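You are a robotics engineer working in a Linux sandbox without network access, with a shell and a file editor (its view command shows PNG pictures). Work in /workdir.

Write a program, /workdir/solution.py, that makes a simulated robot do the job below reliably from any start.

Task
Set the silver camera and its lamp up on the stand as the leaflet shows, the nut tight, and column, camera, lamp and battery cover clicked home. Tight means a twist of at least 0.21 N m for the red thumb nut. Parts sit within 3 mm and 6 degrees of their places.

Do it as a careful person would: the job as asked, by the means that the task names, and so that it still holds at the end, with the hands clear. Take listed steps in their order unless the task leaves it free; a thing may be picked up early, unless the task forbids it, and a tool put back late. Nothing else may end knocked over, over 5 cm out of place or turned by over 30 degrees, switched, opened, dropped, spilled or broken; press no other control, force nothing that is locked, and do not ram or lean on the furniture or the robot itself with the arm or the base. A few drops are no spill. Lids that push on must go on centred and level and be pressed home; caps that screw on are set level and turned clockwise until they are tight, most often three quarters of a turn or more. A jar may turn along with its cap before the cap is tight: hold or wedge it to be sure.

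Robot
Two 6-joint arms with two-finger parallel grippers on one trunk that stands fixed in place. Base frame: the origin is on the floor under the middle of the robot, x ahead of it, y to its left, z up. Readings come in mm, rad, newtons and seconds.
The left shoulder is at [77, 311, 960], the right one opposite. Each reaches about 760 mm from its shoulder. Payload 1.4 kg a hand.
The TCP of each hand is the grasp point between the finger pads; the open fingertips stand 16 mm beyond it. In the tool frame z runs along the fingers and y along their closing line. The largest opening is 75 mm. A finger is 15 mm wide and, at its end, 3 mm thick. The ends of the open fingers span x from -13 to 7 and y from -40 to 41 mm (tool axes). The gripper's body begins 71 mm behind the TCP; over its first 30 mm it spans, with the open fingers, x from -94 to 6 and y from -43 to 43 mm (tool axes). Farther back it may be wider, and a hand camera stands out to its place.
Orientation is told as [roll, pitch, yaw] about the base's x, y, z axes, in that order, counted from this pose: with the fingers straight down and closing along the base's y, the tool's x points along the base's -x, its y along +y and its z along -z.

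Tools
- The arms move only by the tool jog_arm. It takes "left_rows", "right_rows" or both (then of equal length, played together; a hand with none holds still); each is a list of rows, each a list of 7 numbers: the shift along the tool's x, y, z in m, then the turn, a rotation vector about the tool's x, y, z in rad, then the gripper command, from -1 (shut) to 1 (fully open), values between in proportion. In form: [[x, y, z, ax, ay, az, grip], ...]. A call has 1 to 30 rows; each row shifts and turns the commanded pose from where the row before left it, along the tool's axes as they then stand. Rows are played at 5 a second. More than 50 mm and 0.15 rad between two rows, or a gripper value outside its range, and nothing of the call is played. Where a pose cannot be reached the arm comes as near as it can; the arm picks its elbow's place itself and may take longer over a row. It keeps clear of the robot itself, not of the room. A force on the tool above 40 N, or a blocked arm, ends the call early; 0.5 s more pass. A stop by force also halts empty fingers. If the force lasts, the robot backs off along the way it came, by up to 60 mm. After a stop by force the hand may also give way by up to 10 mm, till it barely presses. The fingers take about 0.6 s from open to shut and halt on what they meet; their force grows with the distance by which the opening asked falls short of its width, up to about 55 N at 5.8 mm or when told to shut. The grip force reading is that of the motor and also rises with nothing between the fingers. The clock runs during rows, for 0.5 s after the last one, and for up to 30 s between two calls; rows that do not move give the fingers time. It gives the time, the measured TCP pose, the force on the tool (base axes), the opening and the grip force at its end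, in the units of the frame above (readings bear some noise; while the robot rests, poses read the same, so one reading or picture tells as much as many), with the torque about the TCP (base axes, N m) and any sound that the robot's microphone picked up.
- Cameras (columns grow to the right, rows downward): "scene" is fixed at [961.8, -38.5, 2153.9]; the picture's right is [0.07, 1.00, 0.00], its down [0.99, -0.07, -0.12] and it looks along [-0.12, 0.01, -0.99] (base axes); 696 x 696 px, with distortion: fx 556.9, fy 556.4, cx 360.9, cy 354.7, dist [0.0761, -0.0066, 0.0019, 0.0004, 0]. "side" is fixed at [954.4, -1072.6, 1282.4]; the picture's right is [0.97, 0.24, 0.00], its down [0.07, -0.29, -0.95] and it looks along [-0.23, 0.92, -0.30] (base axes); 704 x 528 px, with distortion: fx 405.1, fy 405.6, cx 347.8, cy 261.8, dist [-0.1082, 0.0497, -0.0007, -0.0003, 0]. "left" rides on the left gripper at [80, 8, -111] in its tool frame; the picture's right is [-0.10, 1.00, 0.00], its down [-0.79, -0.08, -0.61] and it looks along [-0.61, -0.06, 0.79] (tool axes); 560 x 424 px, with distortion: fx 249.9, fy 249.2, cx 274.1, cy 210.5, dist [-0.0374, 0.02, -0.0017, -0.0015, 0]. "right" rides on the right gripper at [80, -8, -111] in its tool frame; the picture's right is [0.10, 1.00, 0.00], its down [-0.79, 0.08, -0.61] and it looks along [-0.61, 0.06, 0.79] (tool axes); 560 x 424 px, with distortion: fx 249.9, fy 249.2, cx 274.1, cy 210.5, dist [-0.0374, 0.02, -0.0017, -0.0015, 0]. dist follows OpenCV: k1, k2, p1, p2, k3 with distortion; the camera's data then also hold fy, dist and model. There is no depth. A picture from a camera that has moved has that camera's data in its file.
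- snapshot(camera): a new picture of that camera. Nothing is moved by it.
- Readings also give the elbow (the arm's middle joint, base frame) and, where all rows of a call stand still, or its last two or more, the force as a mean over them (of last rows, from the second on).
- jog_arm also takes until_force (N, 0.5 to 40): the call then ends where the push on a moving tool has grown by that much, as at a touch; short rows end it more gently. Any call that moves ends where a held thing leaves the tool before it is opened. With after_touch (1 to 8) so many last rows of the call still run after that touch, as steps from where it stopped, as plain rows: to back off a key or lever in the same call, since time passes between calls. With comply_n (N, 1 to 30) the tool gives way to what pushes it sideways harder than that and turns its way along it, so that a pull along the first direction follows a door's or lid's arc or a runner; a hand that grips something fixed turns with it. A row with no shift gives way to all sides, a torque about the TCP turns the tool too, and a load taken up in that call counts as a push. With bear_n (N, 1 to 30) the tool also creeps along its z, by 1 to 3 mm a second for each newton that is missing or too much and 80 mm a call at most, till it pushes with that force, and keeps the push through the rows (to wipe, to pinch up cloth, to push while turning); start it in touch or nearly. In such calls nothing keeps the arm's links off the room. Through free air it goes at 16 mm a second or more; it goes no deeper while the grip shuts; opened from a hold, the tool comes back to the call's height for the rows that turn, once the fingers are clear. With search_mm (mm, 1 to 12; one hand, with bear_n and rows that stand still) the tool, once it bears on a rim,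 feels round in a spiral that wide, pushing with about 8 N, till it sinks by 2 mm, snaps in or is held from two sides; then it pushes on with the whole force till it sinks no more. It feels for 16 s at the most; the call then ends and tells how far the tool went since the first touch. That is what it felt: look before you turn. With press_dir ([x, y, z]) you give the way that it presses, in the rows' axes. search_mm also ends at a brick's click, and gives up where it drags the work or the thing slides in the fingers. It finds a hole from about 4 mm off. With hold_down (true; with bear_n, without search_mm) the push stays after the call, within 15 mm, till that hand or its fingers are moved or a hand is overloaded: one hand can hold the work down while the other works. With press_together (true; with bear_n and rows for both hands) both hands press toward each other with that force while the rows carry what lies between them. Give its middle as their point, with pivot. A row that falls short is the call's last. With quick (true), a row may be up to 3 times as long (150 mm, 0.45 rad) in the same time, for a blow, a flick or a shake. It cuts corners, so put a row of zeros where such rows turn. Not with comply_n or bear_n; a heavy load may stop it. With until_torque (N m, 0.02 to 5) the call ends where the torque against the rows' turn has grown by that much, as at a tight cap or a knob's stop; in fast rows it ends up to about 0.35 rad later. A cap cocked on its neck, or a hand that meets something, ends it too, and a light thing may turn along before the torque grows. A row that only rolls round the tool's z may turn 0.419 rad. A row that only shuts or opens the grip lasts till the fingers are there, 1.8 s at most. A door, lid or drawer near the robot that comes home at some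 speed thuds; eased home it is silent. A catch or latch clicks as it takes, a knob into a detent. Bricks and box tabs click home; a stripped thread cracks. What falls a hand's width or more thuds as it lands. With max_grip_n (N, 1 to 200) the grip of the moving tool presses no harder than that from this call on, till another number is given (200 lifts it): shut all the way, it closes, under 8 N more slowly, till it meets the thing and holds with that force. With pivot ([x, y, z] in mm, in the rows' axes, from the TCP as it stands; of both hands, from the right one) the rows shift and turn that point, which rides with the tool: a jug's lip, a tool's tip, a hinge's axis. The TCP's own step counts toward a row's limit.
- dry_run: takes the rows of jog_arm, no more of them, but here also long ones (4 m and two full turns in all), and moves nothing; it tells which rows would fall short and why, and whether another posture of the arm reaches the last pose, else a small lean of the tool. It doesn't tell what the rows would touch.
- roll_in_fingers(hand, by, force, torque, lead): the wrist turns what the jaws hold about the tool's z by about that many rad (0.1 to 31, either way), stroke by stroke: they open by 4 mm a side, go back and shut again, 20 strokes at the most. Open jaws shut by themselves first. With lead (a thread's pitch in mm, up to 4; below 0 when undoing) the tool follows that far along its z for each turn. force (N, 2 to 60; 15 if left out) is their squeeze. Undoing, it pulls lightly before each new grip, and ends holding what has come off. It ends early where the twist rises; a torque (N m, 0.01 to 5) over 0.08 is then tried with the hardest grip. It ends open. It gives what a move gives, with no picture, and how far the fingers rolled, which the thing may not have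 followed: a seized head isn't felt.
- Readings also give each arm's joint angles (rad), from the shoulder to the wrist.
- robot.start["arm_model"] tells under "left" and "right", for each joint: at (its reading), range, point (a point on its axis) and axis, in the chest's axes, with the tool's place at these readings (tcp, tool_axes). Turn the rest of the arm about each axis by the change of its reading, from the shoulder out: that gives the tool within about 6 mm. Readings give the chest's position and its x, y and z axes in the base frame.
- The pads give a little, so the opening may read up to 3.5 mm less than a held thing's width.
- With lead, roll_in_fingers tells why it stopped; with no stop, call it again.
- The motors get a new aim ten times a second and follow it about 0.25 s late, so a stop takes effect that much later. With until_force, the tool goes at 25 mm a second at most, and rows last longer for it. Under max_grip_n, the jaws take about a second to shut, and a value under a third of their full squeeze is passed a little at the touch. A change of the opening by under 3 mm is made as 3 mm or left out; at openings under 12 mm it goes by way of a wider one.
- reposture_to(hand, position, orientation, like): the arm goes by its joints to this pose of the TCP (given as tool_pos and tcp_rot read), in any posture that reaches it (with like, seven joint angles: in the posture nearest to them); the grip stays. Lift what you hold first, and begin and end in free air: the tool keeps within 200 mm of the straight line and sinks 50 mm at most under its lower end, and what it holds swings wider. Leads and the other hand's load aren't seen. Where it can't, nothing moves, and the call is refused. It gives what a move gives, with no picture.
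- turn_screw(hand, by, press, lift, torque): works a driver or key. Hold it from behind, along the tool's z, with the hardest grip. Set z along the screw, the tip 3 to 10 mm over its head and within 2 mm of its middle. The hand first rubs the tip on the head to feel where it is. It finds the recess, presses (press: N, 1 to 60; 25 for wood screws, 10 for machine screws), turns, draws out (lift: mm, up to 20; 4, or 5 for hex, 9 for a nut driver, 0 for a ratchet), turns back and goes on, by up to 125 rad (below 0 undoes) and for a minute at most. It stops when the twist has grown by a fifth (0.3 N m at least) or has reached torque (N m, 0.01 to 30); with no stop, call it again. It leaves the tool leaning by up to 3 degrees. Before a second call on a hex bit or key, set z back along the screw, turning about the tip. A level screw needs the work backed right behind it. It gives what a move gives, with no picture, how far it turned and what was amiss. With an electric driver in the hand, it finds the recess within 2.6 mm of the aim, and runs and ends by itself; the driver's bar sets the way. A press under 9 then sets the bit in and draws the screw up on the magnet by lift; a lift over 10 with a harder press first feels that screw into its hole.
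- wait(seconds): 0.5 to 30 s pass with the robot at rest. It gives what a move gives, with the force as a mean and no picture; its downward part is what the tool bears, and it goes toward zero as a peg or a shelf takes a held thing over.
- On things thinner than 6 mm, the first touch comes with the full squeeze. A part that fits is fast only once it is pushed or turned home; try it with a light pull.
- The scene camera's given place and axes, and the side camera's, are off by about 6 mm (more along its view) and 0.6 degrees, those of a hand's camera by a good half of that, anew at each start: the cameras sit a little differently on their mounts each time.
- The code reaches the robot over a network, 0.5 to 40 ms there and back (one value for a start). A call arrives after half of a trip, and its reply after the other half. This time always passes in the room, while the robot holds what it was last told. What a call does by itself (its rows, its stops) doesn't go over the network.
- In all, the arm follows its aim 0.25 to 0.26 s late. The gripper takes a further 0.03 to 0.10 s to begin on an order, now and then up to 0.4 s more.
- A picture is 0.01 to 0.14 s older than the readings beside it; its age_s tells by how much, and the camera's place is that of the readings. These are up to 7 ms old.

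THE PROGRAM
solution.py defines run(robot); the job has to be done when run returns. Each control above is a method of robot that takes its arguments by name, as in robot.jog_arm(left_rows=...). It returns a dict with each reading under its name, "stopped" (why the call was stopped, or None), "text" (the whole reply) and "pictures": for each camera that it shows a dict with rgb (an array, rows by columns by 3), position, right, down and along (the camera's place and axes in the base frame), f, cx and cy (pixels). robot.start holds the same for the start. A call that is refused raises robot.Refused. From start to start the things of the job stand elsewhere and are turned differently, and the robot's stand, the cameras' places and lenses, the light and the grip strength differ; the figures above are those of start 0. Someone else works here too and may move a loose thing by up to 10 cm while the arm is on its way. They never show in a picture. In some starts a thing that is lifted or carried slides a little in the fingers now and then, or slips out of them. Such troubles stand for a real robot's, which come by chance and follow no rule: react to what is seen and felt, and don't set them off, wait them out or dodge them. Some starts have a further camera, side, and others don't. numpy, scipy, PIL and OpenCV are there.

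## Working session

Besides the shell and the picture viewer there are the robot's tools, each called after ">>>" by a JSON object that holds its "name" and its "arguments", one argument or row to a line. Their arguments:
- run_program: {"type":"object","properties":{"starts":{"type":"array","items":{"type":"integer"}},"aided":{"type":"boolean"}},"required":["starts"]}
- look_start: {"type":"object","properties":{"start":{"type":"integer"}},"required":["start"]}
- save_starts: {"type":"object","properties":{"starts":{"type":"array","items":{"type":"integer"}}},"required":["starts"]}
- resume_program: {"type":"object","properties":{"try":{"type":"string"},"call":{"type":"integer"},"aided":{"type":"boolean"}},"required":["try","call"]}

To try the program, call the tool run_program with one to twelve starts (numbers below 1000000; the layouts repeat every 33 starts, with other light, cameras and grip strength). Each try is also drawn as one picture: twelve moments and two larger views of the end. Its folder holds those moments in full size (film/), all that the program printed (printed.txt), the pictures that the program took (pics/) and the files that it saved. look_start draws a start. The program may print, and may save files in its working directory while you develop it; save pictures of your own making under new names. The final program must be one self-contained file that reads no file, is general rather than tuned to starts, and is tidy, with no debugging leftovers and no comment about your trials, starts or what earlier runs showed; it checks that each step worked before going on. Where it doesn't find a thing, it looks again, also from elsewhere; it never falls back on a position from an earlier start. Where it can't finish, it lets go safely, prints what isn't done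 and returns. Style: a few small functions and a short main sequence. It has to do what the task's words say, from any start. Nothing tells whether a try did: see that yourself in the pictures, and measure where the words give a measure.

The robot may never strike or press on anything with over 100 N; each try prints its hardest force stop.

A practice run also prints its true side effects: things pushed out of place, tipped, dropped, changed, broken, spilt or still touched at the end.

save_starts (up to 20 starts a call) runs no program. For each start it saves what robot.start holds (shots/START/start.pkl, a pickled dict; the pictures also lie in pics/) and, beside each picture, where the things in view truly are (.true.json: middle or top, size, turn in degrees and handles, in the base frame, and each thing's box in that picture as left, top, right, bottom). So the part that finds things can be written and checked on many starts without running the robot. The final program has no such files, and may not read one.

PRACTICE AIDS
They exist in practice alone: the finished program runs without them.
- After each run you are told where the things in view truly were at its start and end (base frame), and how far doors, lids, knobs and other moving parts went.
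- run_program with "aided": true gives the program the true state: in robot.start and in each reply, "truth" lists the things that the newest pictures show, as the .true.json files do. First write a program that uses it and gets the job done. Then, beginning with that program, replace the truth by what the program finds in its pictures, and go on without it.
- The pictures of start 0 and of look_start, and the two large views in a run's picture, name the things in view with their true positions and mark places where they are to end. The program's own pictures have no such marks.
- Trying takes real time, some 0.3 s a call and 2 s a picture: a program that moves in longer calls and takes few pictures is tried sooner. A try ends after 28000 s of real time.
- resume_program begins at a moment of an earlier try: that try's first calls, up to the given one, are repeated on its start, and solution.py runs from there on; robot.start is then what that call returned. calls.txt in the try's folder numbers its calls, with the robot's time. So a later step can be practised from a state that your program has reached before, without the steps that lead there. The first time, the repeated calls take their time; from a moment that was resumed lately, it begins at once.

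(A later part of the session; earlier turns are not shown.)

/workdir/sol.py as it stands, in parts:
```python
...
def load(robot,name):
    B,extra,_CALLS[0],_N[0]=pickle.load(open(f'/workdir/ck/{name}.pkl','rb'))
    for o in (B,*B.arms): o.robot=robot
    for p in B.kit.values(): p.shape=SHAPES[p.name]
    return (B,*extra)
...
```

```bash
cd /workdir && cat src/m_survey.py src/h_find.py
```

```text
# ---------------------------------------------------------------- the survey

WORK_AREA, ROOM_AREA = np.array([220, 760, -520, 560]), np.array([250, 950, -750, 750])
CELLS = np.array(list(itertools.product(range(280, 700, 50), range(-450, 480, 50), [TABLE + 12])), float)
VIEWPOINTS = np.array([shift(x, y, z) @ turn(Z, azimuth) @ turn(Y, -tilt) @ FINGERS_DOWN for x, y, z, azimuth, tilt in
                       RANDOM.uniform([230, -450, 870, -130, -25], [650, 450, 1010, 130, 60], (4000, 5))])
UNSEEN_THINGS = block(100, 2000, -1500, 1500, 0, TABLE + 60)
FINDABLE = ('foot', 'holder', 'bracket', 'lamp', 'camera', 'cover', 'nut', 'battery')


def overhead(bench):
    picture = bench.snapshot('scene')
    bench.fit_group(picture, bench.scene, SURE)
    return View(picture, bench.scene.place(), bench.hands())


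def find_scenery(bench):
    """Find the large things that only stand in the way."""
    view, bench.scenery = overhead(bench), []
    for name in BYSTANDERS:
        bench.scenery += [(SHAPES[name], T) for score, T in find(view, name, SHAPES[name], ROOM_AREA, bench.around())[:1] if score > .3]


def look_for(bench, view, parts, area):
    """Search a view for parts, the large ones first, and note roughly where they are."""
    for large in (True, False):
        wanted = {p: bench.whole(p) for p in parts if (p.shape.radius > 80) == large}
        for part, (score, T) in find_all(view, wanted, area, bench.around(*wanted)).items():
            log('   found', part.name, '%.2f' % score, T[:3, 3])
            part.lay(T, ROUGH)


def worth(point, eyes):
    """How much eyes at these places would learn about something at the point."""
    rays = eyes - point
    return np.minimum(230 ** 2 / (rays ** 2).sum(-1), 1.3) * np.interp(unit(rays)[..., 2], [.25, .5, .88, .97], [0, 1, 1, .6])


def novelty(point, eyes, views):
    """What is left of their worth after the given views."""
    left = np.ones(len(eyes))
    for view in views:
        left *= 1 - min(worth(point, view.eye), 1) * np.exp(6 * (unit(eyes - point) @ unit(view.eye - point) - 1))
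    return left


def views_of(bench, views, point, *but):
    """The views that show a point, the best first, and what they are worth together."""
    views = sorted((v for v in views if v.shows(point[None], bench.around(*but))[0]), key=lambda v: -worth(point, v.eye))
    return views, sum(worth(point, v.eye) * novelty(point, v.eye[None], views[:i])[0] for i, v in enumerate(views))


def wants(bench, views):
    """The points that need more looking at: how much more, the views of them so far, and what may hide them."""
    targets = [(p.centre(), 2.2 if p.name in ('bracket', 'lamp', 'camera') else 1.3, 1, [p]) for p in bench.kit.values() if p.known == ROUGH]
    if any(p.known == MISSING for p in bench.kit.values()):
        free = np.min([shape.gap(apply(inv(T), CELLS)) for shape, T, _ in bench.around()] + [CELLS[:, 2]], 0) > -5
        targets += [(cell, 1, .06, []) for cell in CELLS[free]]
    return [(point, weight, need - had, old, bench.around(*but)) for point, need, weight, but in targets
            for old, had in [views_of(bench, views, point, *but)] if had < need]


def best_viewpoint(bench, views, lens, tried):
    """The arm and posture from which most of what is wanted can be seen, or None."""
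    options, targets = [], wants(bench, views)
    for arm in bench.arms:
        q, slack = arm.solve(VIEWPOINTS)
        some = np.setdiff1d(np.flatnonzero(slack > .15), tried)
        cameras, gain = VIEWPOINTS[some] @ arm.camera.T, np.zeros(len(some))
        eyes, mount = cameras[:, :3, 3], View(lens[arm], arm.camera.T, [(shape, T, 8) for shape, T in gripper(np.eye(4), arm.opening)])
        for point, weight, lack, old, others in targets:
            seen = mount.shows(np.einsum('nji,nj->ni', VIEWPOINTS[some, :3, :3], point - VIEWPOINTS[some, :3, 3]), [], 45)
            for shape, T, _ in others:
                seen[seen] = ~shape.hides(apply(inv(T), point), apply(inv(T), eyes[seen]), 0)
            gain += seen * weight * np.minimum(worth(point, eyes) * novelty(point, eyes, old), lack + .3)
        best = np.argsort(-gain)[:200]
        room = clearance(carrying(arm, q[some[best]]), obstacles(bench, arm.held) + [UNSEEN_THINGS], 50)
        options += [(gain[i] * (.4 if arm.held else 1), arm, some[i], q[some[i]]) for i in best[room > 42][:1]]
    gain, *choice = max(options, key=lambda option: option[0], default=[0])
    return choice if gain > .06 else None


def judge(bench, part, views):
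    """Choose the pose of a roughly known part that best explains all views of it, or give it up as missing."""
    shape, others, poses, verdicts = bench.whole(part), bench.around(part), [part.place()], []
    views = views_of(bench, views, part.centre(), part)[0][:4]
    for view in views[:3]:
        for _, T in find(view, part.name, shape, np.repeat(part.centre()[:2], 2) + [-24, 25] * 2, others)[:4]:
            if all(abs(apply(T, shape.corners) - apply(other, shape.corners)).max() > 5 for other in poses):
                poses.append(T)
    for T in poses:
        fits = [view.locate(shape, T, lying(part.name, shape, T, 2, 1.5) / 2 + spread(1.2, 1.2, 1.2, .7, .7, .7), others) for view in views]
        amounts, merits = np.array([(0, 0)] + [(fit.amount, fit.merit) for fit in fits if fit]).T
        verdicts.append((amounts @ (merits - .25), amounts @ merits / (amounts.sum() + 1)))
    best = max(range(len(poses)), key=verdicts.__getitem__)
    log('   judge', part.name, len(views), 'best', best, *['%.0f/%.2f' % v for v in sorted(verdicts)[::-1][:3]], poses[best][:3, 3])
    if verdicts[best][1] < (.36 if part.name in ROUND else .28):
        part.lay(part.place(), MISSING)
    elif best or not part.parent:
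        part.lay(poses[best], SURE)
        bench.spots.append(part.centre()[:2])
    else:
        part.known = SURE


def survey(bench):
    """Find every part that is missing or in doubt: from above, then with the hand cameras from several sides."""
    def having(known):
        return [p for p in bench.kit.values() if p.known == known]

    if len(having(SURE)) == len(bench.kit):
        return
    for arm in bench.arms:
        park(bench, arm)
    look_for(bench, overhead(bench), [p for p in having(MISSING) + having(ROUGH) if p.name in FINDABLE], WORK_AREA)
    views, tried, lens = [], [], {arm: Picture(bench.robot.start['pictures'][arm.side]) for arm in bench.arms}
    while len(having(SURE)) < len(bench.kit):
        choice = len(tried) < 30 and best_viewpoint(bench, views, lens, tried)
        if choice:
            arm, index, q = choice
            tried.append(index)
            with contextlib.suppress(Trouble):
                park(bench, arm.other)
                go(bench, arm, q, [UNSEEN_THINGS])
                views += [view for view in [bench.look(arm, True)] if view.placed]
                for view in views[-1:]:
                    look_for(bench, view, having(MISSING), view.near(WORK_AREA, 330))
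        unfinished = [point for point, *_ in wants(bench, views)] if choice else []
        for part in having(ROUGH):
            if not any(np.allclose(point, part.centre()) for point in unfinished):
                judge(bench, part, views)
        if not choice:
            return
# ---------------------------------------------------------------- finding things on the table

class View:
    """A picture, the camera's place when it was taken, and the hands that were then in the way (room frame)."""

    def __init__(self, picture, place, hands):
        self.picture, self.eye, self.T, self.hands = picture, place[:3, 3], inv(place), hands

    def pixels(self, points):
        return self.picture.project(apply(self.T, points))

    def near(self, area, reach):
        return np.clip(np.repeat(self.eye[:2], 2) + [-reach, reach] * 2, np.repeat(area[::2], 2), np.repeat(area[1::2], 2))

    def shows(self, points, others, border=3):
        seen = self.picture.inside(self.pixels(points), border)
        for shape, T, margin in self.hands + others:
            seen[seen] = ~shape.hides(apply(inv(T), self.eye), apply(inv(T), points[seen]), margin)
        return seen

    def locate(self, shape, T, cov, others):
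        return locate(self.picture, shape, self.T @ T, cov, [(s, self.T @ place, margin) for s, place, margin in self.hands + others])


def core(shape):
    """Points inside a shape's main solid."""
    corners = shape.solids[0][1]
    ends = corners[np.linspace(0, len(corners) - 1, 16).astype(int)] - corners.mean(0)
    return corners.mean(0) + np.r_[ends * .85, ends[::2] * .45]


def carry(poses, points):
    return (poses[:, :3].reshape(-1, 4) @ np.c_[points, np.ones(len(points))].T.astype(poses.dtype)).reshape(-1, 3, len(points)).transpose(0, 2, 1)


def colour_match(picture, shape, tone, poses):
    share = picture.pick(picture.tone(tone), picture.project(carry(poses, core(shape)))).mean(1)
    return np.minimum(share + .35, 1)


def edge_match(picture, shape, poses, blur, count):
    """The mean edge evidence on the faces turned to the camera, for many poses at once."""
    marks = np.cumsum(np.linalg.norm(shape.b - shape.a, axis=1) * shape.weight)
    along = np.interp((np.arange(count) + .5) / count * marks[-1], np.r_[0, marks], np.arange(len(marks) + 1))
    i = along.astype(int)
    points = shape.a[i] + (along - i)[:, None] * (shape.b - shape.a)[i]
    eyes = -np.einsum('hji,hj->hi', poses[:, :3, :3], poses[:, :3, 3])
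    f1, f2 = (eyes @ n[i].T - (n[i] * points).sum(1) for n in (shape.n1, shape.n2))
    pixels = picture.project(carry(poses, points))
    tangent = picture.project(carry(poses, points + unit(shape.b - shape.a)[i])) - pixels
    weight = np.where(shape.smooth[i] > 0, f1 * f2 < 0, np.maximum(f1, f2) > 0) * np.hypot(tangent[..., 0], tangent[..., 1])
    return (picture.edges_at(pixels, tangent, shape.shade[i], blur) * weight).sum(1) / (weight.sum(1) + 1e-6)


def lying(name, shape, T, length, degrees):
    """The covariance of a thing that lies on the table; only a bracket may lean on something."""
    tilt = (5, 7, 3) if name == 'bracket' else (.3, .4, .4)
    middle = adjoint(inv(T) @ pose(apply(T, shape.middle), T[:3, :3] if name == 'bracket' else None))
    return middle @ spread(length, length, *tilt, degrees) @ middle.T


def resting(shape, tilt):
    """The pose of a tilted shape that touches the table, its middle above the origin."""
    T = tilt @ pose(-core(shape).mean(0))
    return shift(z=TABLE - apply(T, shape.corners)[:, 2].min()) @ T


def overlaps(name, shape, T, others):
    """Whether a thing would be inside or on top of another; only the bracket may lie on top."""
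    points = apply(T, core(shape))
    if name != 'bracket':
        points = np.r_[points, points * [1, 1, 0] + Z * (TABLE + 6)]
    return any((other.gap(apply(inv(place), points)) < -2.5).sum() > 3 for other, place, _ in others)


def guesses(view, name, shape, area, others, count=18):
    """Poses on the table, within the area (x0, x1, y0, y1), at which colour and edges suggest the thing."""
    kind, picture, found = KINDS[name], view.picture, []
    distance = np.linalg.norm(view.eye - np.r_[np.clip(view.eye[:2], area[::2], area[1::2]), TABLE])
    pixel = distance / picture.K[0, 0]
    blur = np.clip(round(shape.radius / pixel / 14), 1, 6)
    step = 1.4 * blur * pixel
    places = np.mgrid[area[0]:area[1] + 1:step, area[2]:area[3] + 1:step, :1].reshape(3, -1).T
    span = int(3.5 * shape.radius / pixel)
    likeness = np.minimum(cv2.blur(picture.tone(kind.tone), (3 * blur, 3 * blur)), cv2.blur(picture.tone('wood'), (span, span)))
    for tilt, height in kind.rests:
        rest = shift(z=height) @ resting(shape, tilt)
        middles = places + apply(rest, core(shape).mean(0))
        likely = picture.pick(likeness, view.pixels(middles)) > .2
        likely[likely] = view.shows(middles[likely], others)
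        round_one = not kind.period or name == 'battery' and tilt[2, 2] > .9
        for yaw in [0] if round_one else np.arange(0, kind.period, min(step / shape.radius / DEG, 12)):
            poses = np.tile(turn(Z, yaw) @ rest, (likely.sum(), 1, 1))
            poses[:, :3, 3] += places[likely]
            found.append(poses.astype(np.float32))
    poses = np.concatenate(found)
    seen = view.T.astype(np.float32) @ poses
    colour = np.concatenate([colour_match(picture, shape, kind.tone, some) for some in np.array_split(seen, len(seen) // 20000 + 1)])
    order = np.flatnonzero(colour > .5)
    for samples, keep in ((72, 8000), (240, 2000)):
        edges = [edge_match(picture, shape, seen[some], blur, samples) for some in np.array_split(order, len(order) // 4000 + 1)]
        order = order[np.argsort(-np.concatenate(edges) * colour[order])[:keep]]
    best, corners = [], carry(poses[order], core(shape)[:16:3])
    while len(order) and len(best) < count:
        T = pose(poses[order[0], :3, 3], Rotation.from_matrix(poses[order[0], :3, :3]).as_matrix())
        crowd = sum(np.linalg.norm(apply(T, shape.middle) - apply(other, shape.middle)) < shape.radius / 2 for other in best)
        if crowd < 7 and not overlaps(name, shape, T, others):
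            best.append(T)
        apart = np.linalg.norm(corners - corners[0], axis=2).max(1) > 2.5 * step
        order, corners = order[apart], corners[apart]
    return [(T, lying(name, shape, T, .6 * step, .6 * step / shape.radius / DEG)) for T in best]


def find(view, name, shape, area, others):
    """Scores and poses for the thing in one view, the best first."""
    found = []
    for T, cov in guesses(view, name, shape, area, others):
        fit = view.locate(shape, T, cov, others)
        if fit and fit.amount:
            whole = Outline(view.picture, shape, fit.T).weight.sum()
            colour = colour_match(view.picture, shape, KINDS[name].tone, fit.T[None])[0]
            found.append((fit.merit * min(fit.amount / whole + .3, 1) * colour, inv(view.T) @ fit.T))
    return sorted(found, key=lambda item: -item[0])


def find_all(view, wanted, area, others):
    """Find several things, given as shapes by part; where two claim one place, the better match gets it."""
    found, offers, others = {}, {}, list(others)
    while len(found) < len(wanted):
        for part in wanted.keys() - found.keys() - offers.keys():
            offers[part] = (find(view, part.name, wanted[part], area, others) + [(0, None)])[0]
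        part = max(offers, key=lambda part: offers[part][0])
        if offers[part][0] < .13:
            break
        found[part] = offers.pop(part)
        others.append((wanted[part], found[part][1], 1))
        offers = {p: (score, T) for p, (score, T) in offers.items()
                  if T is None or not overlaps(p.name, wanted[p], T, others[-1:]) and view.shows(apply(T, core(wanted[p])), others[-1:]).mean() > .8}
    return found
```

```bash
cd /workdir && cat src/d_parts.py src/k_grasp.py
```

```text
# ---------------------------------------------------------------- the parts (origin bottom centre, z up, front -y)

TABLE = 760
FRONT, BACK, UNDER = turn(X, 90), turn(X, -90) @ turn(Z, 180), turn(X, 180)


def foot_shape(s):
    s.prism(rect(180, 110, 29.4), 0, 13, bevel=3.8, bottom=.4)
    s.prism(rect(44, 35.7, 4.6), 13, 45, bottom=.5)
    s.mark(rect(22.6, 16.6), 45)


def column_shape(s):
    s.prism(rect(22, 16), 0, 110.2)
    s.prism(rect(16.1, 11.2), 110.2, 117, bevel=.5)
    s.prism(disc(5.6), 117, 130)


def bracket_shape(s):
    s.prism(rect(200, 36, 6), 0, 9.1, bevel=1.6)
    s.mark(rect(16.6, 11.6), 9.1)
    for x in (-68, 60):
        s.prism(rect(16, 10, 0, x), 9.1, 15.6, top=.5, bottom=.5, sides=.5)
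        s.mark(rect(13.2, 7.2, 0, x), 17, shade=1)


def nut_shape(s):
    s.prism(disc(29.8), 3.8, 16.8)
    s.prism(disc(23), 0, 3.8, top=0)
    s.mark(disc(7.5), 16.8)


def lamp_shape(s):
    s.prism(rect(69.8, 29, 0, 0, .4), 0, 70, bevel=3.9)
    for side in (-1, 1):
        s.mark(disc(16.6, 15 * side), 70)
        s.prism(rect(3.5, 20.5, 0, 34.7 * side, -22.9), 0, 62)
        for y, thick in ((-24, 4), (-31.5, 3)):
            s.prism(rect(5, thick, 0, 30.5 * side, y), 4.3, 60.5, top=0, bottom=0, sides=.3)
    s.prism(rect(66, 19, 0, 0, -23.6), 0, 4.3, sides=0, top=.3)
    s.mark(rect(16.8, 10.9), 0, UNDER)


def camera_shape(s):
    s.prism(rect(96.5, 31.4), 0, 57.7, bevel=5.8)
    s.mark(rect(62.4, 44, 0, -10.1, 28.8), 15.3, BACK)
    s.prism(disc(43.9, 11.7, 27.3), 15.7, 19.8, FRONT)
    s.prism(disc(32.7, 11.7, 27.3), 19.8, 28.7, FRONT)
    s.mark(rect(17.2, 10.8), 0, UNDER)
    s.mark(rect(15.7, 32.4, 0, -35.7, 23.3), 16.2, FRONT)
    s.prism(disc(10.2, -33), 57.7, 60, top=.5, bottom=.5)


def cover_shape(s):
    s.prism(rect(58.3, 26.2, 3.5), 0, 13.6, bevel=2.5)
    s.mark(rect(51, 19), 0, UNDER)


def battery_shape(s):
    s.prism(disc(13.8), 0, 34.7, top=.4)
    s.prism(disc(13.8), 34.7, 48.3, bottom=0)


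def filter_shape(s, top=83):
    s.prism(rect(64, 3), 0, 63.4)
    s.prism(rect(21.1, 3), 63.4, top, bottom=0)


def diffuser_shape(s):
    filter_shape(s, 100)


def holder_shape(s):
    s.prism(rect(190, 140, 8), 0, 22, bevel=1.3, bottom=.5)
    for x in (0, 55):
        s.mark(disc(16.3, x, 45), 22)


def rings(*sizes):
    return np.concatenate([np.c_[disc(diameter), [z] * 20] for diameter, z in sizes])


def bowl_shape(s):
    s.solid(rings((184, 0), (220, 81)))
    s.mark(disc(216, n=40), 82, shade=0)


def plates_shape(s):
    s.solid(rings((200, 0), (200, 33)))
    s.mark(disc(198, n=40), 34, shade=1)


def dome_shape(s):
    s.solid(rings((300, 0), (300, 90), (260, 140), (160, 170), (40, 204)))
    s.mark(disc(292, n=60), 88, shade=0, weight=1)
    s.mark(disc(45), 184, shade=0, weight=4)
    s.glass = True


def leaflet_shape(s):
    s.prism(rect(420, 306, 0, 0, 153), -2, 0, shift(y=-96) @ turn(X, 60), bottom=0, sides=0)
    s.prism(rect(420, 193), 0, 2, bottom=0, sides=0)
    s.solid(np.r_[box_corners(-130, 130, -85, 96, 0, 0), box_corners(-130, 130, 10, 15, 170, 170)])


def make(build):
    shape = Shape()
    build(shape)
    return shape.done()


SHAPES = {build.__name__[:-6]: make(build) for build in (
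    foot_shape, column_shape, bracket_shape, nut_shape, lamp_shape, camera_shape, cover_shape, battery_shape,
    filter_shape, diffuser_shape, holder_shape, bowl_shape, plates_shape, dome_shape, leaflet_shape)}

# For each thing: its colour, the turn after which it looks the same, and how it may lie (tilt, height of its support).
UP = [(np.eye(4), 0)]
FACES = [(turn(X, 90), 0), (turn(X, -90), 0)]
SIDES = [(turn(Y, 90), 0), (turn(Y, -90), 0)]
LEANING = [(np.eye(4), 14), (turn(X, 30), 0), (turn(X, -30), 0), (turn(X, 15), 2), (turn(X, -15), 2)]
Kind = collections.namedtuple('Kind', 'tone period rests')
KINDS = dict(leaflet=Kind('grey', 360, UP), plates=Kind('grey', 0, UP), bowl=Kind('teal', 0, UP), dome=Kind('wood', 0, UP),
             foot=Kind('dark', 360, UP), holder=Kind('wood', 360, UP), bracket=Kind('grey', 360, UP + LEANING),
             lamp=Kind('dark', 360, UP + FACES), camera=Kind('grey', 360, UP + FACES), cover=Kind('blue', 360, UP + [(UNDER, 0)] + FACES[:1]),
             nut=Kind('red', 0, UP), battery=Kind('green', 360, UP + FACES[:1]),
             column=Kind('any', 360, UP + FACES[:1] + SIDES[:1]), filter=Kind('amber', 360, FACES[:1]), diffuser=Kind('grey', 360, FACES[:1]))
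BYSTANDERS = ('leaflet', 'plates', 'bowl', 'dome')
IN_HOLDER = dict(column=shift(-60, 45, 6), filter=shift(-45, -36, 6), diffuser=shift(45, -33.5, 6))
# ---------------------------------------------------------------- grasps

PAD = np.array([(x, 0, z) for z in np.arange(-12, 16.5, 2) for x in np.arange(6, -26, -2) if x > -9.4 - .7 * (11 - z)])
FINGERTIP = shift(z=-12)

# For each part: the axis that the fingers close along, the width there, and places for the fingertips.
HOLDS = {
    'column': [(X, 22, [(0, 0, z) for z in (25, 55, 78, 90)]), (Y, 16, [(0, 0, z) for z in (25, 55, 78, 90)])],
    'bracket': [(Y, 36, [(x, 0, z) for x in (0, -14, 14, -32, 32) for z in (1, 9)]),
                (Z, 9, [(x, y, 4.5) for x in (-28, 28) for y in (-3, 3)])],
    'nut': [(X, 30, [(0, y, 10) for y in (-4, 0, 4)])],
    'lamp': [(X, 69.5, [(0, y, z) for y in (1, 6) for z in (20, 40, 52, 58)]),
             (Y, 29, [(x, .4, z) for x in (-12, -6, 0, 6, 12) for z in (50, 57)]),
             (Z, 70, [(x, y, 35) for x in (-24, 0, 24) for y in (-4, 2)])],
    'camera': [(Y, 31, [(-18, 0, 44), (-18, 0, 36), (-25, 0, 42), (-30, 0, 30), (40, 0, 45)]),
               (Z, 57.7, [(x, y, 28.8) for x in (-16, 0, 16, 30) for y in (-4, 2)])],
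    'cover': [(Y, 26, [(x, 0, z) for x in (-16, -5, 0, 5, 16) for z in (7.3, 9.3, 11.3)]),
              (X, 58, [(0, y, z) for y in (-4, 0, 4) for z in (7.3, 9.3, 11.3)]), (Z, 13.6, [(x, 0, 6.8) for x in (-16, 0, 16)])],
    'battery': [(X, 14, [(0, y, z) for y in (0, 3) for z in (10, 24, 34, 39)])],
    'filter': [(Y, 3, [(-3, 0, 73), (3, 0, 73), (-22, 0, 50), (22, 0, 50)]), (X, 21, [(0, y, 73) for y in (-3, 3)]), (X, 64, [(0, 0, 35)])],
    'diffuser': [(Y, 3, [(-3, 0, 88), (3, 0, 88), (-22, 0, 50), (22, 0, 50)]), (X, 21, [(0, y, 86) for y in (-3, 3)]), (X, 64, [(0, 0, 35)])],
}
LENS = 32.7
LAST_RESORT = {'camera': [(rotation(Y * a * DEG) @ X, LENS, [(11.7, y, 27.3) for y in (-25.8, -27.5)]) for a in range(0, 180, 15)]}
ROUND = {'nut': 18, 'battery': 18}
SYMMETRY = {'column': 2, 'cover': 2, 'filter': 2, 'diffuser': 2, **ROUND}


def turns_of(name):
    """The turns about its own axis that leave a part looking the same."""
    count = SYMMETRY.get(name, 1)
    return np.array([turn(Z, 360 * k / count) for k in range(count)])


class Grasps:
    """Ways to hold a part: tool poses in the part's frame, with the width held and a cost for a poor hold."""

    def __init__(self, name, desperate):
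        shape, found = SHAPES[name], []
        for axis, width, tips in HOLDS[name] + LAST_RESORT.get(name, []) * desperate:
            across = X if axis is Y else Y
            frames = [pose(tip, np.c_[np.cross(way * axis, across), way * axis, across]) @ turn(Y, a) @ FINGERTIP
                      for tip in tips for way in (1, -1) for a in np.arange(0, 360, 7.5)]
            found += [(T, width) for T in frames]
        T, width = map(np.array, zip(*found))
        part = [(shape, np.eye(4))]
        free = np.min([clearance(hand_clouds('left', T @ shift(z=-back), wide(width)), part, 4) for back in (0, 15, 35)], 0)
        fits = (free > 1) & (clearance(hand_clouds('left', T, width + 2), part, 4) > .3)
        fits[fits] = clearance(hand_clouds('left', T[fits] @ shift(z=-33), wide(width[fits]) - 14), part, 4) > 2
        T, width, free = (a[fits] for a in (T, width, free))
        pads = [(PAD + Y * side * width[:, None, None] / 2) @ T[:, :3, :3].transpose(0, 2, 1) + T[:, None, :3, 3] for side in (1, -1)]
        touch = np.all([shape.gap(p.reshape(-1, 3)).reshape(len(T), -1) < 1.2 for p in pads], 0)
        area = touch.sum(1)
        centre = np.einsum('nk,nki->ni', touch, (pads[0] + pads[1]) / 2) / area.clip(min=1)[:, None]
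        cost = 2.5 / np.sqrt(area.clip(min=1)) + .1 * (4 - free) + .9 * (width > 65) + .015 * np.linalg.norm(centre[:, :2], axis=1)
        self.T, self.width, self.centre, self.cost = (a[area >= 4] for a in (T, width, centre, cost))


def wide(width):
    """The opening with which to come at a part."""
    return np.minimum(np.maximum(width + 16, 22), 75)


def eased(width):
    """The opening with which to leave a part."""
    return np.minimum(np.maximum(width + 9, 14), 75)


GRASPS = functools.lru_cache(None)(Grasps)


def ease_of(arm, T, opening, moves, obstacles, least=2.4):
    """The cost of having the tool at each pose T, and at these moves from it; infinite without the least gap (mm)."""
    poses = [move(T) for move in moves]
    postures, slack = map(np.array, zip(*[arm.solve(P) for P in poses]))
    cost = np.where(slack.min(0) > .025 + .02 * least, 2 * (.25 - slack.min(0)).clip(min=0), np.inf)
    gap = np.full(len(T), 12.)
    for q in postures:
        ok = np.isfinite(cost) & (gap > least)
        gap[ok] = np.minimum(gap[ok], clearance(arm_clouds(arm, q[ok], opening[ok]), obstacles, 12, least))
    return np.where(gap > least, cost + .04 * (12 - gap), np.inf)


def back(distance):
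    return lambda T: T @ shift(z=-distance)


def up(distance):
    return lambda T: shift(z=distance) @ T
```

```bash
cd /workdir && ls; ls -d tries/052* runs/052* 2>/dev/null; cat tr.sh st.sh; cat m.py | head -40
```

```text
G1.pkl
G2_1.pkl
G2_2.pkl
__pycache__
ba.py
ba0.pkl
ba1.pkl
ba2_1.pkl
ba2_2.pkl
base.py
build.py
ck
det.py
dev.py
ed.py
final.py
lg.sh
m.py
mem.txt
mont.py
o1
o2
p1.py
p2.py
pics
plot.py
rect.py
runs
shapes0.py
shots
sol.py
solution.py
src
st.sh
start0
stub.sh
t.py
t1.py
t10.py
t2.py
t3.py
t4.py
t5.py
t6.py
t7.py
t8.py
t9.py
tab.py
tr.sh
v
runs/052_start67
runs/052_start69
runs/052_start70
runs/052_start71
runs/052_start72
runs/052_start73
#!/bin/bash
# tr.sh RUN : steps and troubles
for d in /workdir/runs/$1*; do echo "# $(basename $d) $(grep REPORT $d/log.txt | cut -d' ' -f3-) $(grep 'STEP' $d/log.txt | tail -1 | awk '{print $NF"MB"}')"; awk '/==== STEP/{k=$3} /pic o/{p=$2} /TROUBLE|BLOCKED|PUSH|^STOP|^END|thud|crack/ && !/left the tool/{sub(/^ +/,""); sub(/TROUBLE (the )?/,""); print "  s"k,p,substr($0,1,90)}' $d/log.txt | head -${N:-14}; grep -A30 Traceback $d/printed.txt | grep -v '^ *[~^]*$' | tail -3 | cut -c1-160; done
#!/bin/bash
# st.sh RUN_startS FROM_PIC TO_PIC [extra filter] : log between two pictures
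awk -v a=$(printf 'o%03d' $2) -v b=$(printf 'o%03d' $3) 'p{print} $0~"pic "a{p=1} $0~"pic "b{exit}' /workdir/runs/$1*/log.txt | grep -v "^     settled\|^   go \|jog_arm ..stopped${4:+\\|$4}" | sed 's/^ *//; s/ True / T /; s/ False / F /; s/\(\.[0-9]\)[0-9][0-9]\([] ]\)/\1\2/g; s/-0\.0/0/g; s/0\.0\([] ]\)/0\1/g' | cut -c1-${W:-120}
import sys,cv2,numpy as np,glob
# m.py RUN n1 n2 ... : montage of debug pictures
d=sorted(glob.glob('/workdir/runs/'+sys.argv[1]+'*'))[-1]; ims=[]
for a in sys.argv[2:]:
    n,*c=a.split(':'); im=cv2.imread(d+'/o%03d.jpg'%int(n))
    if c: x,y,w=map(int,c[0].split(',')); im=im[max(y-w*3//8,0):max(y-w*3//8,0)+w*3//4,max(x-w//2,0):max(x-w//2,0)+w]
    im=cv2.resize(im,(640,484),interpolation=cv2.INTER_AREA); cv2.putText(im,n,(5,25),0,.8,(0,255,255),2); ims.append(im)
k=2 if len(ims) in(2,4) else min(3,len(ims))
while len(ims)%k: ims.append(ims[0]*0)
cv2.imwrite('/workdir/v/a.png',np.vstack([np.hstack(ims[i:i+k]) for i in range(0,len(ims),k)]))
```

```bash
cd /workdir && cat src/n_route.py
```

```text
# ---------------------------------------------------------------- from where a part lies to its seat, by one hand or both

MEETINGS = np.array([pose(p, R) for p, R in zip(RANDOM.uniform([330, -90, 990], [450, 90, 1110], (6000, 3)),
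                                               Rotation.random(6000, random_state=0).as_matrix())])
POKES = np.array([turn(Z, azimuth) @ turn(Y, -tilt) @ FINGERS_DOWN @ shift(z=-16) for azimuth in range(-180, 180, 15) for tilt in (0, 20, 40, 55)])
first_item = operator.itemgetter(0)


def share_seen(points, eyes, others):
    """For each eye, the share of the points that nothing hides from it."""
    seen = np.ones((len(points), len(eyes)), bool)
    for (row, point), (shape, T) in itertools.product(zip(seen, points), others):
        row[row] = ~shape.hides(apply(inv(T), point), apply(inv(T), eyes[row]), 0)
    return seen.mean(0)


def picking(arm, name, place, T, width, others):
    """For each hold, the cost of picking a part up with it; the hand's camera should see the part on the way."""
    costs = ease_of(arm, place @ T, wide(width), [back(0), back(45), up(35)], others)
    ok = np.isfinite(costs)
    if ok.any():
        eyes = (place @ T[ok] @ shift(z=-45) @ arm.camera.T)[:, :3, 3]
        costs[ok] += 2 * (1 - share_seen(apply(place, core(SHAPES[name])[::3]), eyes, others)) ** 2
    return costs


def ways_to_take(bench, name, place, others):
    """The holds with which a part at this place can be picked up, the best first."""
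    grasps, turns, ways = GRASPS(name, False), turns_of(name), []
    T, width, own = (turns[:, None] @ grasps.T).reshape(-1, 4, 4), np.tile(grasps.width, len(turns)), np.tile(grasps.cost, len(turns))
    for arm in bench.arms:
        costs = picking(arm, name, place, T, width, others) + own
        ways += [(costs[i], Hold(arm, T[i], width[i])) for i in np.flatnonzero(costs < np.inf)]
    return [hold for _, hold in sorted(ways, key=first_item)]


def placing(bench, arm, seat, T, width, held=False):
    """For each hold: the cost of seating the part with it, the turn to give the part, and the height to let go at. A hold already taken may be tight."""
    turns, costs = turns_of(seat.part.name), []
    poses = (seat.place() @ turns[:, None] @ T).reshape(-1, 4, 4)
    for height in seat.drops:
        moves = [up(height + 2 * held), lambda P: up(height)(back(40)(P)), up(seat.clear)]
        costs.append(ease_of(arm, poses, np.tile(eased(width), len(turns)), moves, obstacles(bench, seat.part), 0 if held else 2.4) + .03 * height)
    costs = np.reshape(costs, (-1, len(T)))
    height, which = np.divmod(costs.argmin(0), len(turns))
    return costs.min(0), turns[which], np.array(seat.drops)[height]


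def beside(giver, T, width):
    """The cost of each of the other hand's holds while the giver still holds on."""
    side, gaps = giver.arm.other.side, np.full(len(T), 12.)
    for mine, theirs, opening, other_opening in ((0, 0, eased(giver.width), wide(width)), (0, 22, giver.width, wide(width)),
                                                 (20, 0, eased(giver.width), width), (0, 45, giver.width, wide(width))):
        ok = gaps > 4
        hand = hand_obstacles(giver.arm.side, giver.T @ shift(z=-mine), opening)
        gaps[ok] = np.minimum(gaps[ok], clearance(hand_clouds(side, T[ok] @ shift(z=-theirs), other_opening[ok]), hand, 12, 4))
    return np.where(gaps > 4, .08 * (12 - gaps), np.inf)


def meeting(bench, part, giver, taker):
    """A pose of the part in free air at which both hands can hold it, or None."""
    solved = [hold.arm.solve(MEETINGS @ hold.T @ shift(z=-away)) for hold in (giver, taker) for away in (0, 45)]
    slack = np.min([slack for _, slack in solved], 0)
    for i in [i for i in np.argsort(-slack)[:25] if slack[i] > .15]:
        mine, theirs = (np.array([q[i] for q, _ in pair]) for pair in (solved[:2], solved[2:]))
        links = arm_obstacles(giver.arm, mine[0], giver.width)[-3:]
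        if (clearance(arm_clouds(giver.arm, mine, 75), obstacles(bench, part)).min() > 25
                and clearance(arm_clouds(taker.arm, theirs, 75), obstacles(bench, part) + links).min() > 25):
            return MEETINGS[i]
    return None


def likeliest(costs, count):
    """The indices of some of the cheapest options, shuffled a little so that they differ."""
    return [i for i in np.argsort(costs + RANDOM.uniform(0, .25, len(costs)))[:count] if np.isfinite(costs[i])]


def plan_route(bench, seat):
    """The holds, one after the other, by which a part gets to its seat (it may be in a hand already), or None."""
    name = seat.part.name
    return route_by(bench, seat, GRASPS(name, False)) or name in LAST_RESORT and route_by(bench, seat, GRASPS(name, True))


def route_by(bench, seat, grasps):
    part = seat.part
    turns = turns_of(part.name)
    T, width, own = (turns[:, None] @ grasps.T).reshape(-1, 4, 4), np.tile(grasps.width, len(turns)), np.tile(grasps.cost, len(turns))
    ends = {arm: np.tile(placing(bench, arm, seat, grasps.T, grasps.width)[0], len(turns)) for arm in bench.arms}

    def onward(giver, hand_overs):
        costs = own + (ends[giver.arm.other] if hand_overs == 1 else 0)
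        some = np.array(likeliest(costs, 500), int)
        costs = costs[some] + beside(giver, T[some], width[some])
        for k in likeliest(costs, 12):
            taker = Hold(giver.arm.other, T[some[k]], width[some[k]])
            place = meeting(bench, part, giver, taker)
            rest = None if place is None else onward(taker, 1) if hand_overs > 1 else (0, [])
            if rest:
                return costs[k] + rest[0] + .7, [taker._replace(meeting=place)] + rest[1]
        return None

    routes, firsts = [], []
    for arm in bench.arms:
        if arm.held is part:
            hold = Hold(arm, inv(part.T), arm.width)
            firsts.append((0, hold))
            routes.append((placing(bench, arm, seat, hold.T[None], np.array([hold.width]), True)[0][0], [hold]))
        elif arm.other.held is not part:
            costs = picking(arm, part.name, part.place(), T, width, obstacles(bench, part)) + own
            firsts += [(costs[i], Hold(arm, T[i], width[i])) for i in likeliest(costs, 14)]
            routes += [(costs[i] + ends[arm][i], [Hold(arm, T[i], width[i])]) for i in [np.argmin(costs + ends[arm])]]
    routes = [route for route in routes if np.isfinite(route[0])]
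    for hand_overs in (1, 2):
        if not routes:
            found = ((cost, hold, onward(hold, hand_overs)) for cost, hold in sorted(firsts, key=first_item))
            routes = list(itertools.islice(((cost + rest[0], [hold] + rest[1]) for cost, hold, rest in found if rest), 5))
    cost, route = min(routes, key=first_item, default=(0, []))
    log('ROUTE', part.name, '%.2f' % cost, *[x for h in route for x in (h.arm.side, h.width, (h.T @ inv(FINGERTIP))[:3, 3], h.T[:3, 2])])
    return route


def pushed(part, point, way):
    """Where a part on the table will be when a point of it has been pushed along the way."""
    T, corners = part.place(), apply(part.place(), part.shape.corners)
    sole = corners[corners[:, 2] < corners[:, 2].min() + 1]
    middle, grip = sole.mean(0), .6 * sole[:, :2].var(0).sum()
    for _ in range(8):
        lever = (point - middle)[:2]
        step = pose(point + way / 8) @ pose(R=rotation(Z * (lever[0] * way[1] - lever[1] * way[0]) / 8 / (grip + lever @ lever))) @ pose(-point)
        T, middle, point = step @ T, apply(step, middle), point + way / 8
    return T


def pushes(part):
    """Points low on the sides of a part, each with the way to push there."""
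    corners = apply(part.place(), part.shape.solids[0][1])
    low, high = corners.min(0), corners.max(0)
    first, sides, offsets = (0, 8, [0]) if part.name in ROUND else (heading(part.place()[:3, 0]), 4, [0, -.7, .7])
    for k, offset in itertools.product(range(sides), offsets):
        ahead, across, _ = turn(Z, first + 360 * k / sides)[:3, :3].T
        lateral = corners @ across
        point = ahead * (corners @ ahead).min() + across * (lateral.mean() + offset * np.ptp(lateral) / 2)
        yield from ((point + Z * (low[2] + min(6, high[2] - low[2])), ahead * length) for length in (25, 42))


def plan_push(bench, part):
    """The arm, the pose of its shut fingers and the push after which the part can best be taken, and the part's new pose."""
    start, options = part.place(), []
    others, nearest = obstacles(bench, part), min(part.centre()[0], bench.foot.centre()[0] - 130)
    for point, way in pushes(part):
        ends = np.array([pushed(part, point, way * share) for share in (.5, 1)])
        if clearance([(PART_CLOUDS[part.name], ends)], others[1:]).min() < 3 or apply(ends[1], part.shape.middle)[0] < nearest:
            continue
        tools = pose(point - 14 * unit(way)) @ POKES
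        tools = tools[clearance(hand_clouds('left', pose(5 * unit(way)) @ tools, 0), [(part.shape, start)]) > 0]
        moves = [back(0), back(45), lambda P: pose(way + 7 * unit(way)) @ P]
        cost, arm, tool = min(((costs.min(), arm, tools[costs.argmin()]) for arm in bench.arms if len(tools)
                               for costs in [ease_of(arm, tools, np.zeros(len(tools)), moves, others)]), key=first_item, default=(np.inf,) * 3)
        if cost < np.inf:
            options.append((cost - np.log(len(ways_to_take(bench, part.name, ends[1], others)) + .1), arm, tool, way + 7 * unit(way), ends[1]))
    require(options, 'no way to bring the %s to its place' % part.name)
    log('PUSH', part.name, [round(o[0], 1) for o in sorted(options, key=first_item)])
    return min(options, key=first_item)[1:]


def nudge(bench, part):
    """Push a part that no hand can take along the table, to where one can."""
    arm, tool, way, end = plan_push(bench, part)
    park(bench, arm.other)
    approach(bench, arm, part, inv(part.place()) @ tool, 0)
    arm.line(pose(way) @ arm.place(), step=4)
    part.lay(end, ROUGH)
    arm.line(pose(-way / 5) @ arm.place() @ shift(z=-40), step=8)


def hand_over(bench, taker):
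    giver = taker.arm.other
    part = giver.held
    go(bench, giver, giver.solve(taker.meeting @ inv(part.T))[0])
    check_held(bench, giver)
    grip(bench, taker.arm, part, taker.T, taker.width)
    giver.held = None
    withdraw(giver)
    check_held(bench, taker.arm)
    park(bench, giver)


def fetch(bench, seat):
    """Get the part into a hand that can seat it, and return that arm."""
    part, route = seat.part, plan_route(bench, seat)
    if not route:
        if isinstance(part.parent, Arm):
            put_down(bench, part.parent)
        elif not part.parent:
            nudge(bench, part)
        raise Trouble('no way to bring the %s to its place' % part.name)
    if not route[0].arm.held:
        pick_up(bench, part, route[0])
    for hold in route[1:]:
        hand_over(bench, hold)
    return route[-1].arm
```

```bash
cd /workdir && N=30 ./tr.sh 052_start73; grep -n "judge\|found" runs/052_start73/log.txt | head -40; ls runs/052_start73 | head -60 | tr '\n' ' '
```

```text
# 052_start73 off [2. 7.] bracket(1,179) calls 40 pics 8 525MB
  s1 o018 no way to bring the bracket to its place call 95
  s1 o018 no way to bring the bracket to its place call 95
  s1 o018 no way to bring the bracket to its place call 95
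  s1 o018 no way to bring the bracket to its place call 95
  s1 o018 no way to bring the bracket to its place call 95
  s1 o018 no way to bring the bracket to its place call 95
  s1 o018 no way to bring the bracket to its place call 95
  s1 o018 no way to bring the bracket to its place call 95
  s1 o018 END call 100 21:51:06
3:   found foot 0.65 [513.7 13.0 760.0]
4:   found bracket 0.64 [365.0 23.4 770.5]
5:   found holder 0.62 [457.7 -218.7 760.0]
6:   found camera 0.78 [542.2 227.7 788.7]
7:   found nut 0.76 [337.1 194.0 760.0]
8:   found cover 0.75 [350.5 273.4 760.0]
9:   found lamp 0.70 [438.8 205.6 760.0]
10:   found battery 0.67 [329.6 -133.3 760.0]
11:   found battery 0.63 [368.1 -359.9 760.0]
22:   judge foot 3 best 0 322/0.75 322/0.75 [514.6 13.4 760.0]
23:   judge cover 3 best 0 126/0.77 125/0.77 116/0.72 [350.5 273.4 760.0]
27:   judge battery 3 best 0 92/0.79 73/0.68 15/0.32 [329.6 -133.3 760.0]
32:   judge lamp 3 best 0 352/0.62 175/0.49 -6/0.24 [437.1 204.9 760.0]
33:   judge nut 4 best 0 109/0.64 [337.1 194.0 760.0]
38:   judge battery 2 best 0 66/0.77 49/0.63 7/0.30 [368.1 -359.9 760.0]
43:   judge camera 4 best 0 345/0.69 240/0.54 144/0.43 [542.1 227.6 788.8]
47:   judge holder 4 best 0 563/0.62 -203/0.11 -259/0.08 [458.3 -217.6 760.0]
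48:   judge bracket 4 best 0 321/0.52 320/0.53 269/0.48 [365.5 24.7 771.3]
calls.txt film film.png log.txt o001.jpg o002.jpg o003.jpg o004.jpg o005.jpg o006.jpg o007.jpg o008.jpg o009.jpg o010.jpg o011.jpg o012.jpg o013.jpg o014.jpg o015.jpg o016.jpg o017.jpg o018.jpg pics printed.txt solution.py 
```

```bash
cd /workdir && rm -f v/a.png; python m.py 052_start73 2 3 4 10; ls shots/7 shots/7/pics; cat shots/7/pics/*scene.true.json | python -c "
import json,sys
d=json.load(sys.stdin)
for t in (d if isinstance(d,list) else d.get('things',d)): 
    if 'brack' in str(t) or 'foot' in str(t): print(t)
"
```

```text
shots/7:
pics
start.pkl

shots/7/pics:
000_left.json
000_left.png
000_left.true.json
000_right.json
000_right.png
000_right.true.json
000_scene.json
000_scene.png
000_scene.true.json
000_side.json
000_side.png
000_side.true.json
{'name': 'photo stand foot', 'centre': [516.0, 20.0, 782.0], 'size': [180.0, 110.0, 45.0], 'yaw': -102.0, 'tilt': 0, 'foot_top_z': [760.0, 805.0], 'box': [356, 240, 433, 285]}
{'name': 'camera bracket', 'centre': [362.0, 30.0, 777.0], 'size': [200.0, 36.0, 17.0], 'yaw': -86.0, 'tilt': 34, 'foot_top_z': [760.0, 794.0], 'box': [344, 185, 427, 217]}
{'name': 'green battery', 'centre': [369.0, -352.0, 785.0], 'size': [14.0, 14.0, 50.0], 'yaw': 103.0, 'tilt': 0, 'foot_top_z': [760.0, 810.0], 'box': [221, 226, 231, 239]}
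{'name': 'green battery', 'centre': [330.0, -126.0, 785.0], 'size': [14.0, 14.0, 50.0], 'yaw': 140.0, 'tilt': 0, 'foot_top_z': [760.0, 810.0], 'box': [314, 191, 322, 206]}
{'name': 'amber filter', 'centre': [419.0, -169.0, 807.0], 'size': [64.0, 3.0, 83.0], 'yaw': -86.0, 'tilt': 2, 'foot_top_z': [766.0, 849.0], 'box': [292, 225, 321, 243]}
{'name': 'white diffuser', 'centre': [428.0, -258.0, 816.0], 'size': [64.0, 3.0, 100.0], 'yaw': -86.0, 'tilt': 2, 'foot_top_z': [766.0, 866.0], 'box': [254, 234, 284, 253]}
{'name': 'square column', 'centre': [499.0, -148.0, 831.0], 'size': [22.0, 16.0, 130.0], 'yaw': -86.0, 'tilt': 0, 'foot_top_z': [766.0, 896.0], 'box': [314, 249, 328, 272]}
{'name': 'red thumb nut', 'centre': [339.0, 200.0, 768.0], 'size': [30.0, 30.0, 17.0], 'yaw': -138.0, 'tilt': 0, 'foot_top_z': [760.0, 777.0], 'box': [445, 170, 460, 184]}
{'name': 'silver camera', 'centre': [544.0, 203.0, 782.0], 'size': [96.0, 44.0, 60.0], 'yaw': 0.0, 'tilt': 90, 'foot_top_z': [760.0, 804.0], 'box': [458, 231, 494, 277]}
{'name': 'black photo lamp', 'centre': [432.0, 216.0, 795.0], 'size': [73.0, 48.0, 70.0], 'yaw': -117.0, 'tilt': 0, 'foot_top_z': [760.0, 830.0], 'box': [451, 190, 490, 225]}
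{'name': 'blue battery cover', 'centre': [352.0, 280.0, 766.0], 'size': [58.0, 26.0, 13.0], 'yaw': 107.0, 'tilt': 0, 'foot_top_z': [760.0, 773.0], 'box': [473, 166, 499, 187]}
{'name': 'bracket rest', 'centre': [398.0, 35.0, 767.0], 'size': [172.0, 52.0, 14.0], 'yaw': -86.0, 'tilt': 0, 'foot_top_z': [760.0, 774.0], 'box': [353, 197, 428, 235]}
{'name': 'camera parts holder', 'centre': [458.0, -211.0, 771.0], 'size': [190.0, 140.0, 22.0], 'yaw': -86.0, 'tilt': 0, 'foot_top_z': [760.0, 782.0], 'box': [247, 220, 340, 298]}
```

View /workdir/v/a.png

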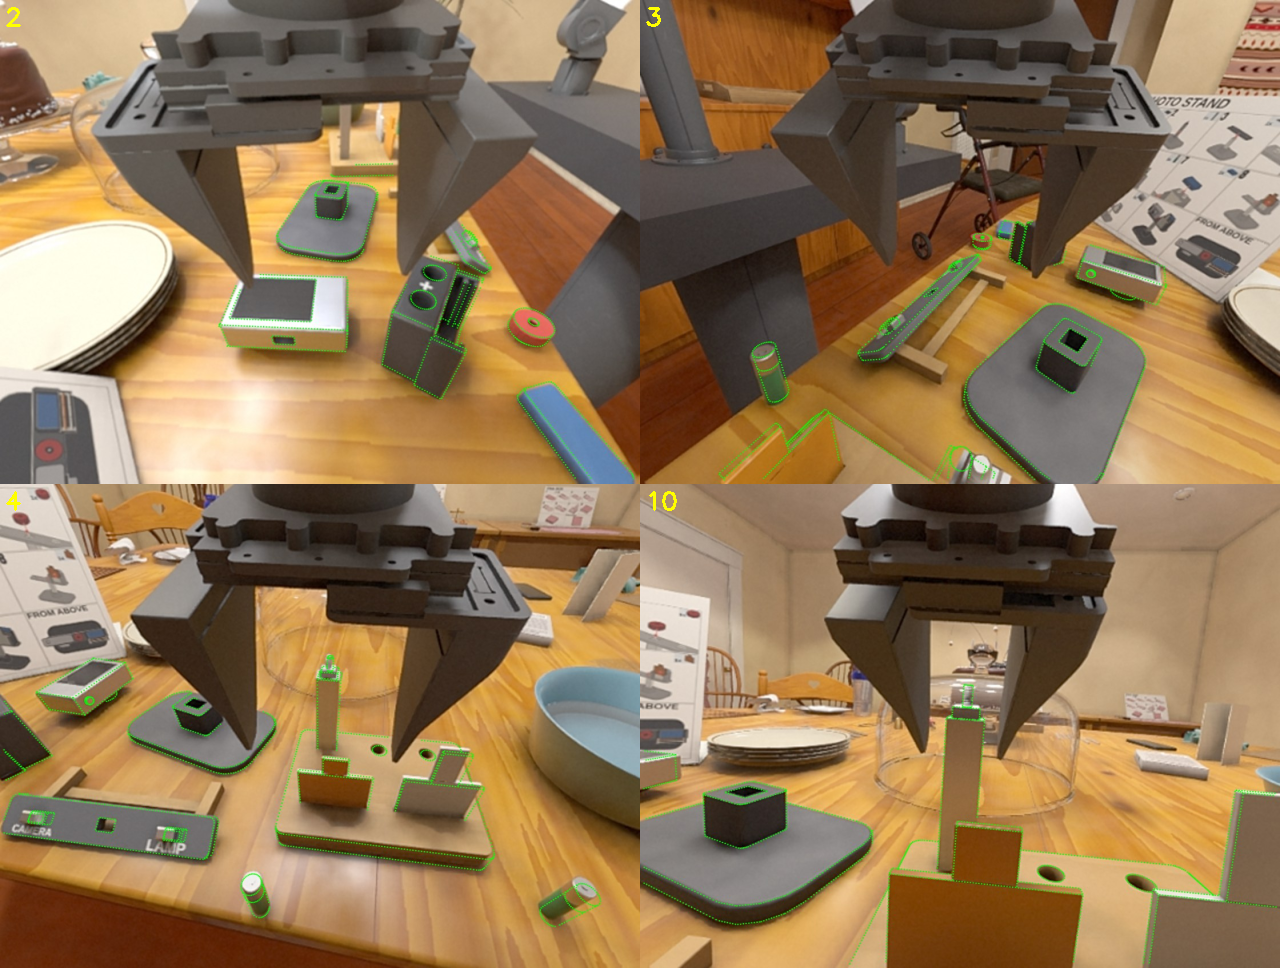

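```bash
cd /workdir && python - <<'E'
import json,glob
for s in range(33):
    d=json.load(open(f'shots/{s}/pics/000_scene.true.json'))
    d=d if isinstance(d,list) else d['things']
    b=[t for t in d if t['name']=='camera bracket']; r=[t for t in d if t['name']=='bracket rest']
    if b and (b[0]['tilt']>2 or b[0]['centre'][2]<780): print(s,b[0]['centre'],b[0]['yaw'],b[0]['tilt'],r and (r[0]['centre'],r[0]['yaw']))
    elif not b: print(s,'none')
E
cat p2.py; sed -n 1,200p src/j_space.py | grep -n "def \|^[A-Z_]* =" 
```

```text
2 [465.0, -43.0, 779.0] 90.0 14 []
4 [397.0, 122.0, 768.0] -87.0 0 []
7 [362.0, 30.0, 777.0] -86.0 34 ([398.0, 35.0, 767.0], -86.0)
13 [288.0, 124.0, 780.0] 132.0 6 ([310.0, 75.0, 767.0], -79.0)
15 [251.0, 52.0, 777.0] 92.0 31 ([291.0, -90.0, 767.0], -90.0)
18 [381.0, 63.0, 778.0] -124.0 5 ([397.0, 36.0, 767.0], -100.0)
24 [339.0, -8.0, 768.0] -95.0 0 ([374.0, -47.0, 767.0], -100.0)
28 [365.0, -55.0, 780.0] 82.0 4 ([346.0, -101.0, 767.0], -88.0)
from sol import *
import sol
sol.log=lambda *a:None
def scenery(s):
    f=f'ck/scenery{s}.pkl'
    if not os.path.exists(f):
        pic=Picture(Fake(s).start['pictures']['scene']); view=View(pic,pic.told,[]); out=[]
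        for n in BYSTANDERS: out+=[(n,T) for q,T in find(view,n,SHAPES[n],ROOM_AREA,[(SHAPES[m],T,1) for m,T in out])[:1] if q>.3]
        F=find(view,'foot',SHAPES['foot'],WORK_AREA,[(SHAPES[m],T,1) for m,T in out])[0][1]; off=pose(truth_poses(s)['foot'][:3,3]-F[:3,3])
        pickle.dump([(n,off@T) for n,T in out],open(f,'wb'))
    return [(SHAPES[n],T) for n,T in pickle.load(open(f,'rb'))]
def setup(s,upto=0):
    B=Bench(Fake(s)); P=from_truth(B,s); B.scenery=scenery(s)
    for a in B.arms: a.errors[:]=0; a.correct(np.zeros(24))
    if P['foot'].T[0,1]<0: P['foot'].T=P['foot'].T@turn(Z,180)
    seats=seats_of(P); B.spots=[p.centre()[:2] for p in P.values() if p.name not in IN_HOLDER]
    for seat in seats[:upto]: seat.part.reset(seat.base,seat.T,np.zeros((6,6)))
    return B,P,seats
if __name__=='__main__':
  only=os.environ.get('ONLY')
  for s in map(int,sys.argv[1:]):
    B,P,seats=setup(s); line='%2d %d,%4d'%(s,*P['foot'].T[:2,3]); t=time.time()
    for seat in seats:
        p=seat.part
        if not only or p.name in only:
          line+=' '+p.name[:3]+('_' if p.place()[2,2]<.5 else ':')
          r=plan_route(B,seat)
          if r: line+=''.join('%s%d'%(h.arm.side[0].upper(),h.width) for h in r)
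          else:
            g=GRASPS(p.name,True); S=turns_of(p.name); T=(S[:,None]@g.T).reshape(-1,4,4); w=np.tile(g.width,len(S))
            line+='!!'+''.join((a.side[0]+'p')*int(np.isfinite(picking(a,p.place(),T,w,obstacles(B,p))).any())+(a.side[0]+'q')*int(np.isfinite(placing(B,a,seat,g.T,g.width)[0]).any()) for a in B.arms)
        p.reset(seat.base,seat.T,np.zeros((6,6)))
        if p.name=='nut' and (not only or 'nut' in only):
            try: a,h=plan_strokes(B,p); line+='/%s%d'%(a.side[0],len(h))
            except Trouble: line+='/!!'
    print(line,'%.0fs'%(time.time()-t),flush=True)
3:def surface(solids, spacing):
17:    def __init__(self, points, sizes):
23:    def gap(self, points):
26:    def hides(self, eye, points, grow):
32:def finger_clouds(side):
37:def camera_cloud(mount):
42:def link_clouds(chain):
48:FINGER_CLOUDS = {side: finger_clouds(side) for side in FINGERS}
49:PALM_CLOUD = Cloud(surface(PALM.solids, 14), 5)
50:CAMERA_CLOUDS = {side: camera_cloud(mount) for side, mount in MOUNT.items()}
51:PART_CLOUDS = {name: Cloud(surface(shape.solids, 5), 0) for name, shape in SHAPES.items() if name not in BYSTANDERS}
54:def block(*limits):
60:FURNITURE = [block(100, 2000, -1500, 1500, 0, TABLE - 1.5), block(-200, 135, -400, 400, 850, 925), block(-200, 70, -70, 70, 0, 1600)]
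63:def hand_clouds(side, T, opening):
73:def hand_obstacles(side, T, opening):
77:def arm_clouds(arm, q, opening):
82:def arm_obstacles(arm, q, opening):
87:def body(arm):
91:def carrying(arm, q):
96:def clearance(clouds, obstacles, most=30., least=-1.):
111:JOINT_REACH = np.array([500, 500, 420, 250, 200, 110])
112:RANDOM = np.random.default_rng(0)
115:def travel(a, b):
120:def plan_path(arm, goal, obstacles, margin):
122:    def room(q):
125:    def advance(a, b):
135:    def grow(tree, target):
```

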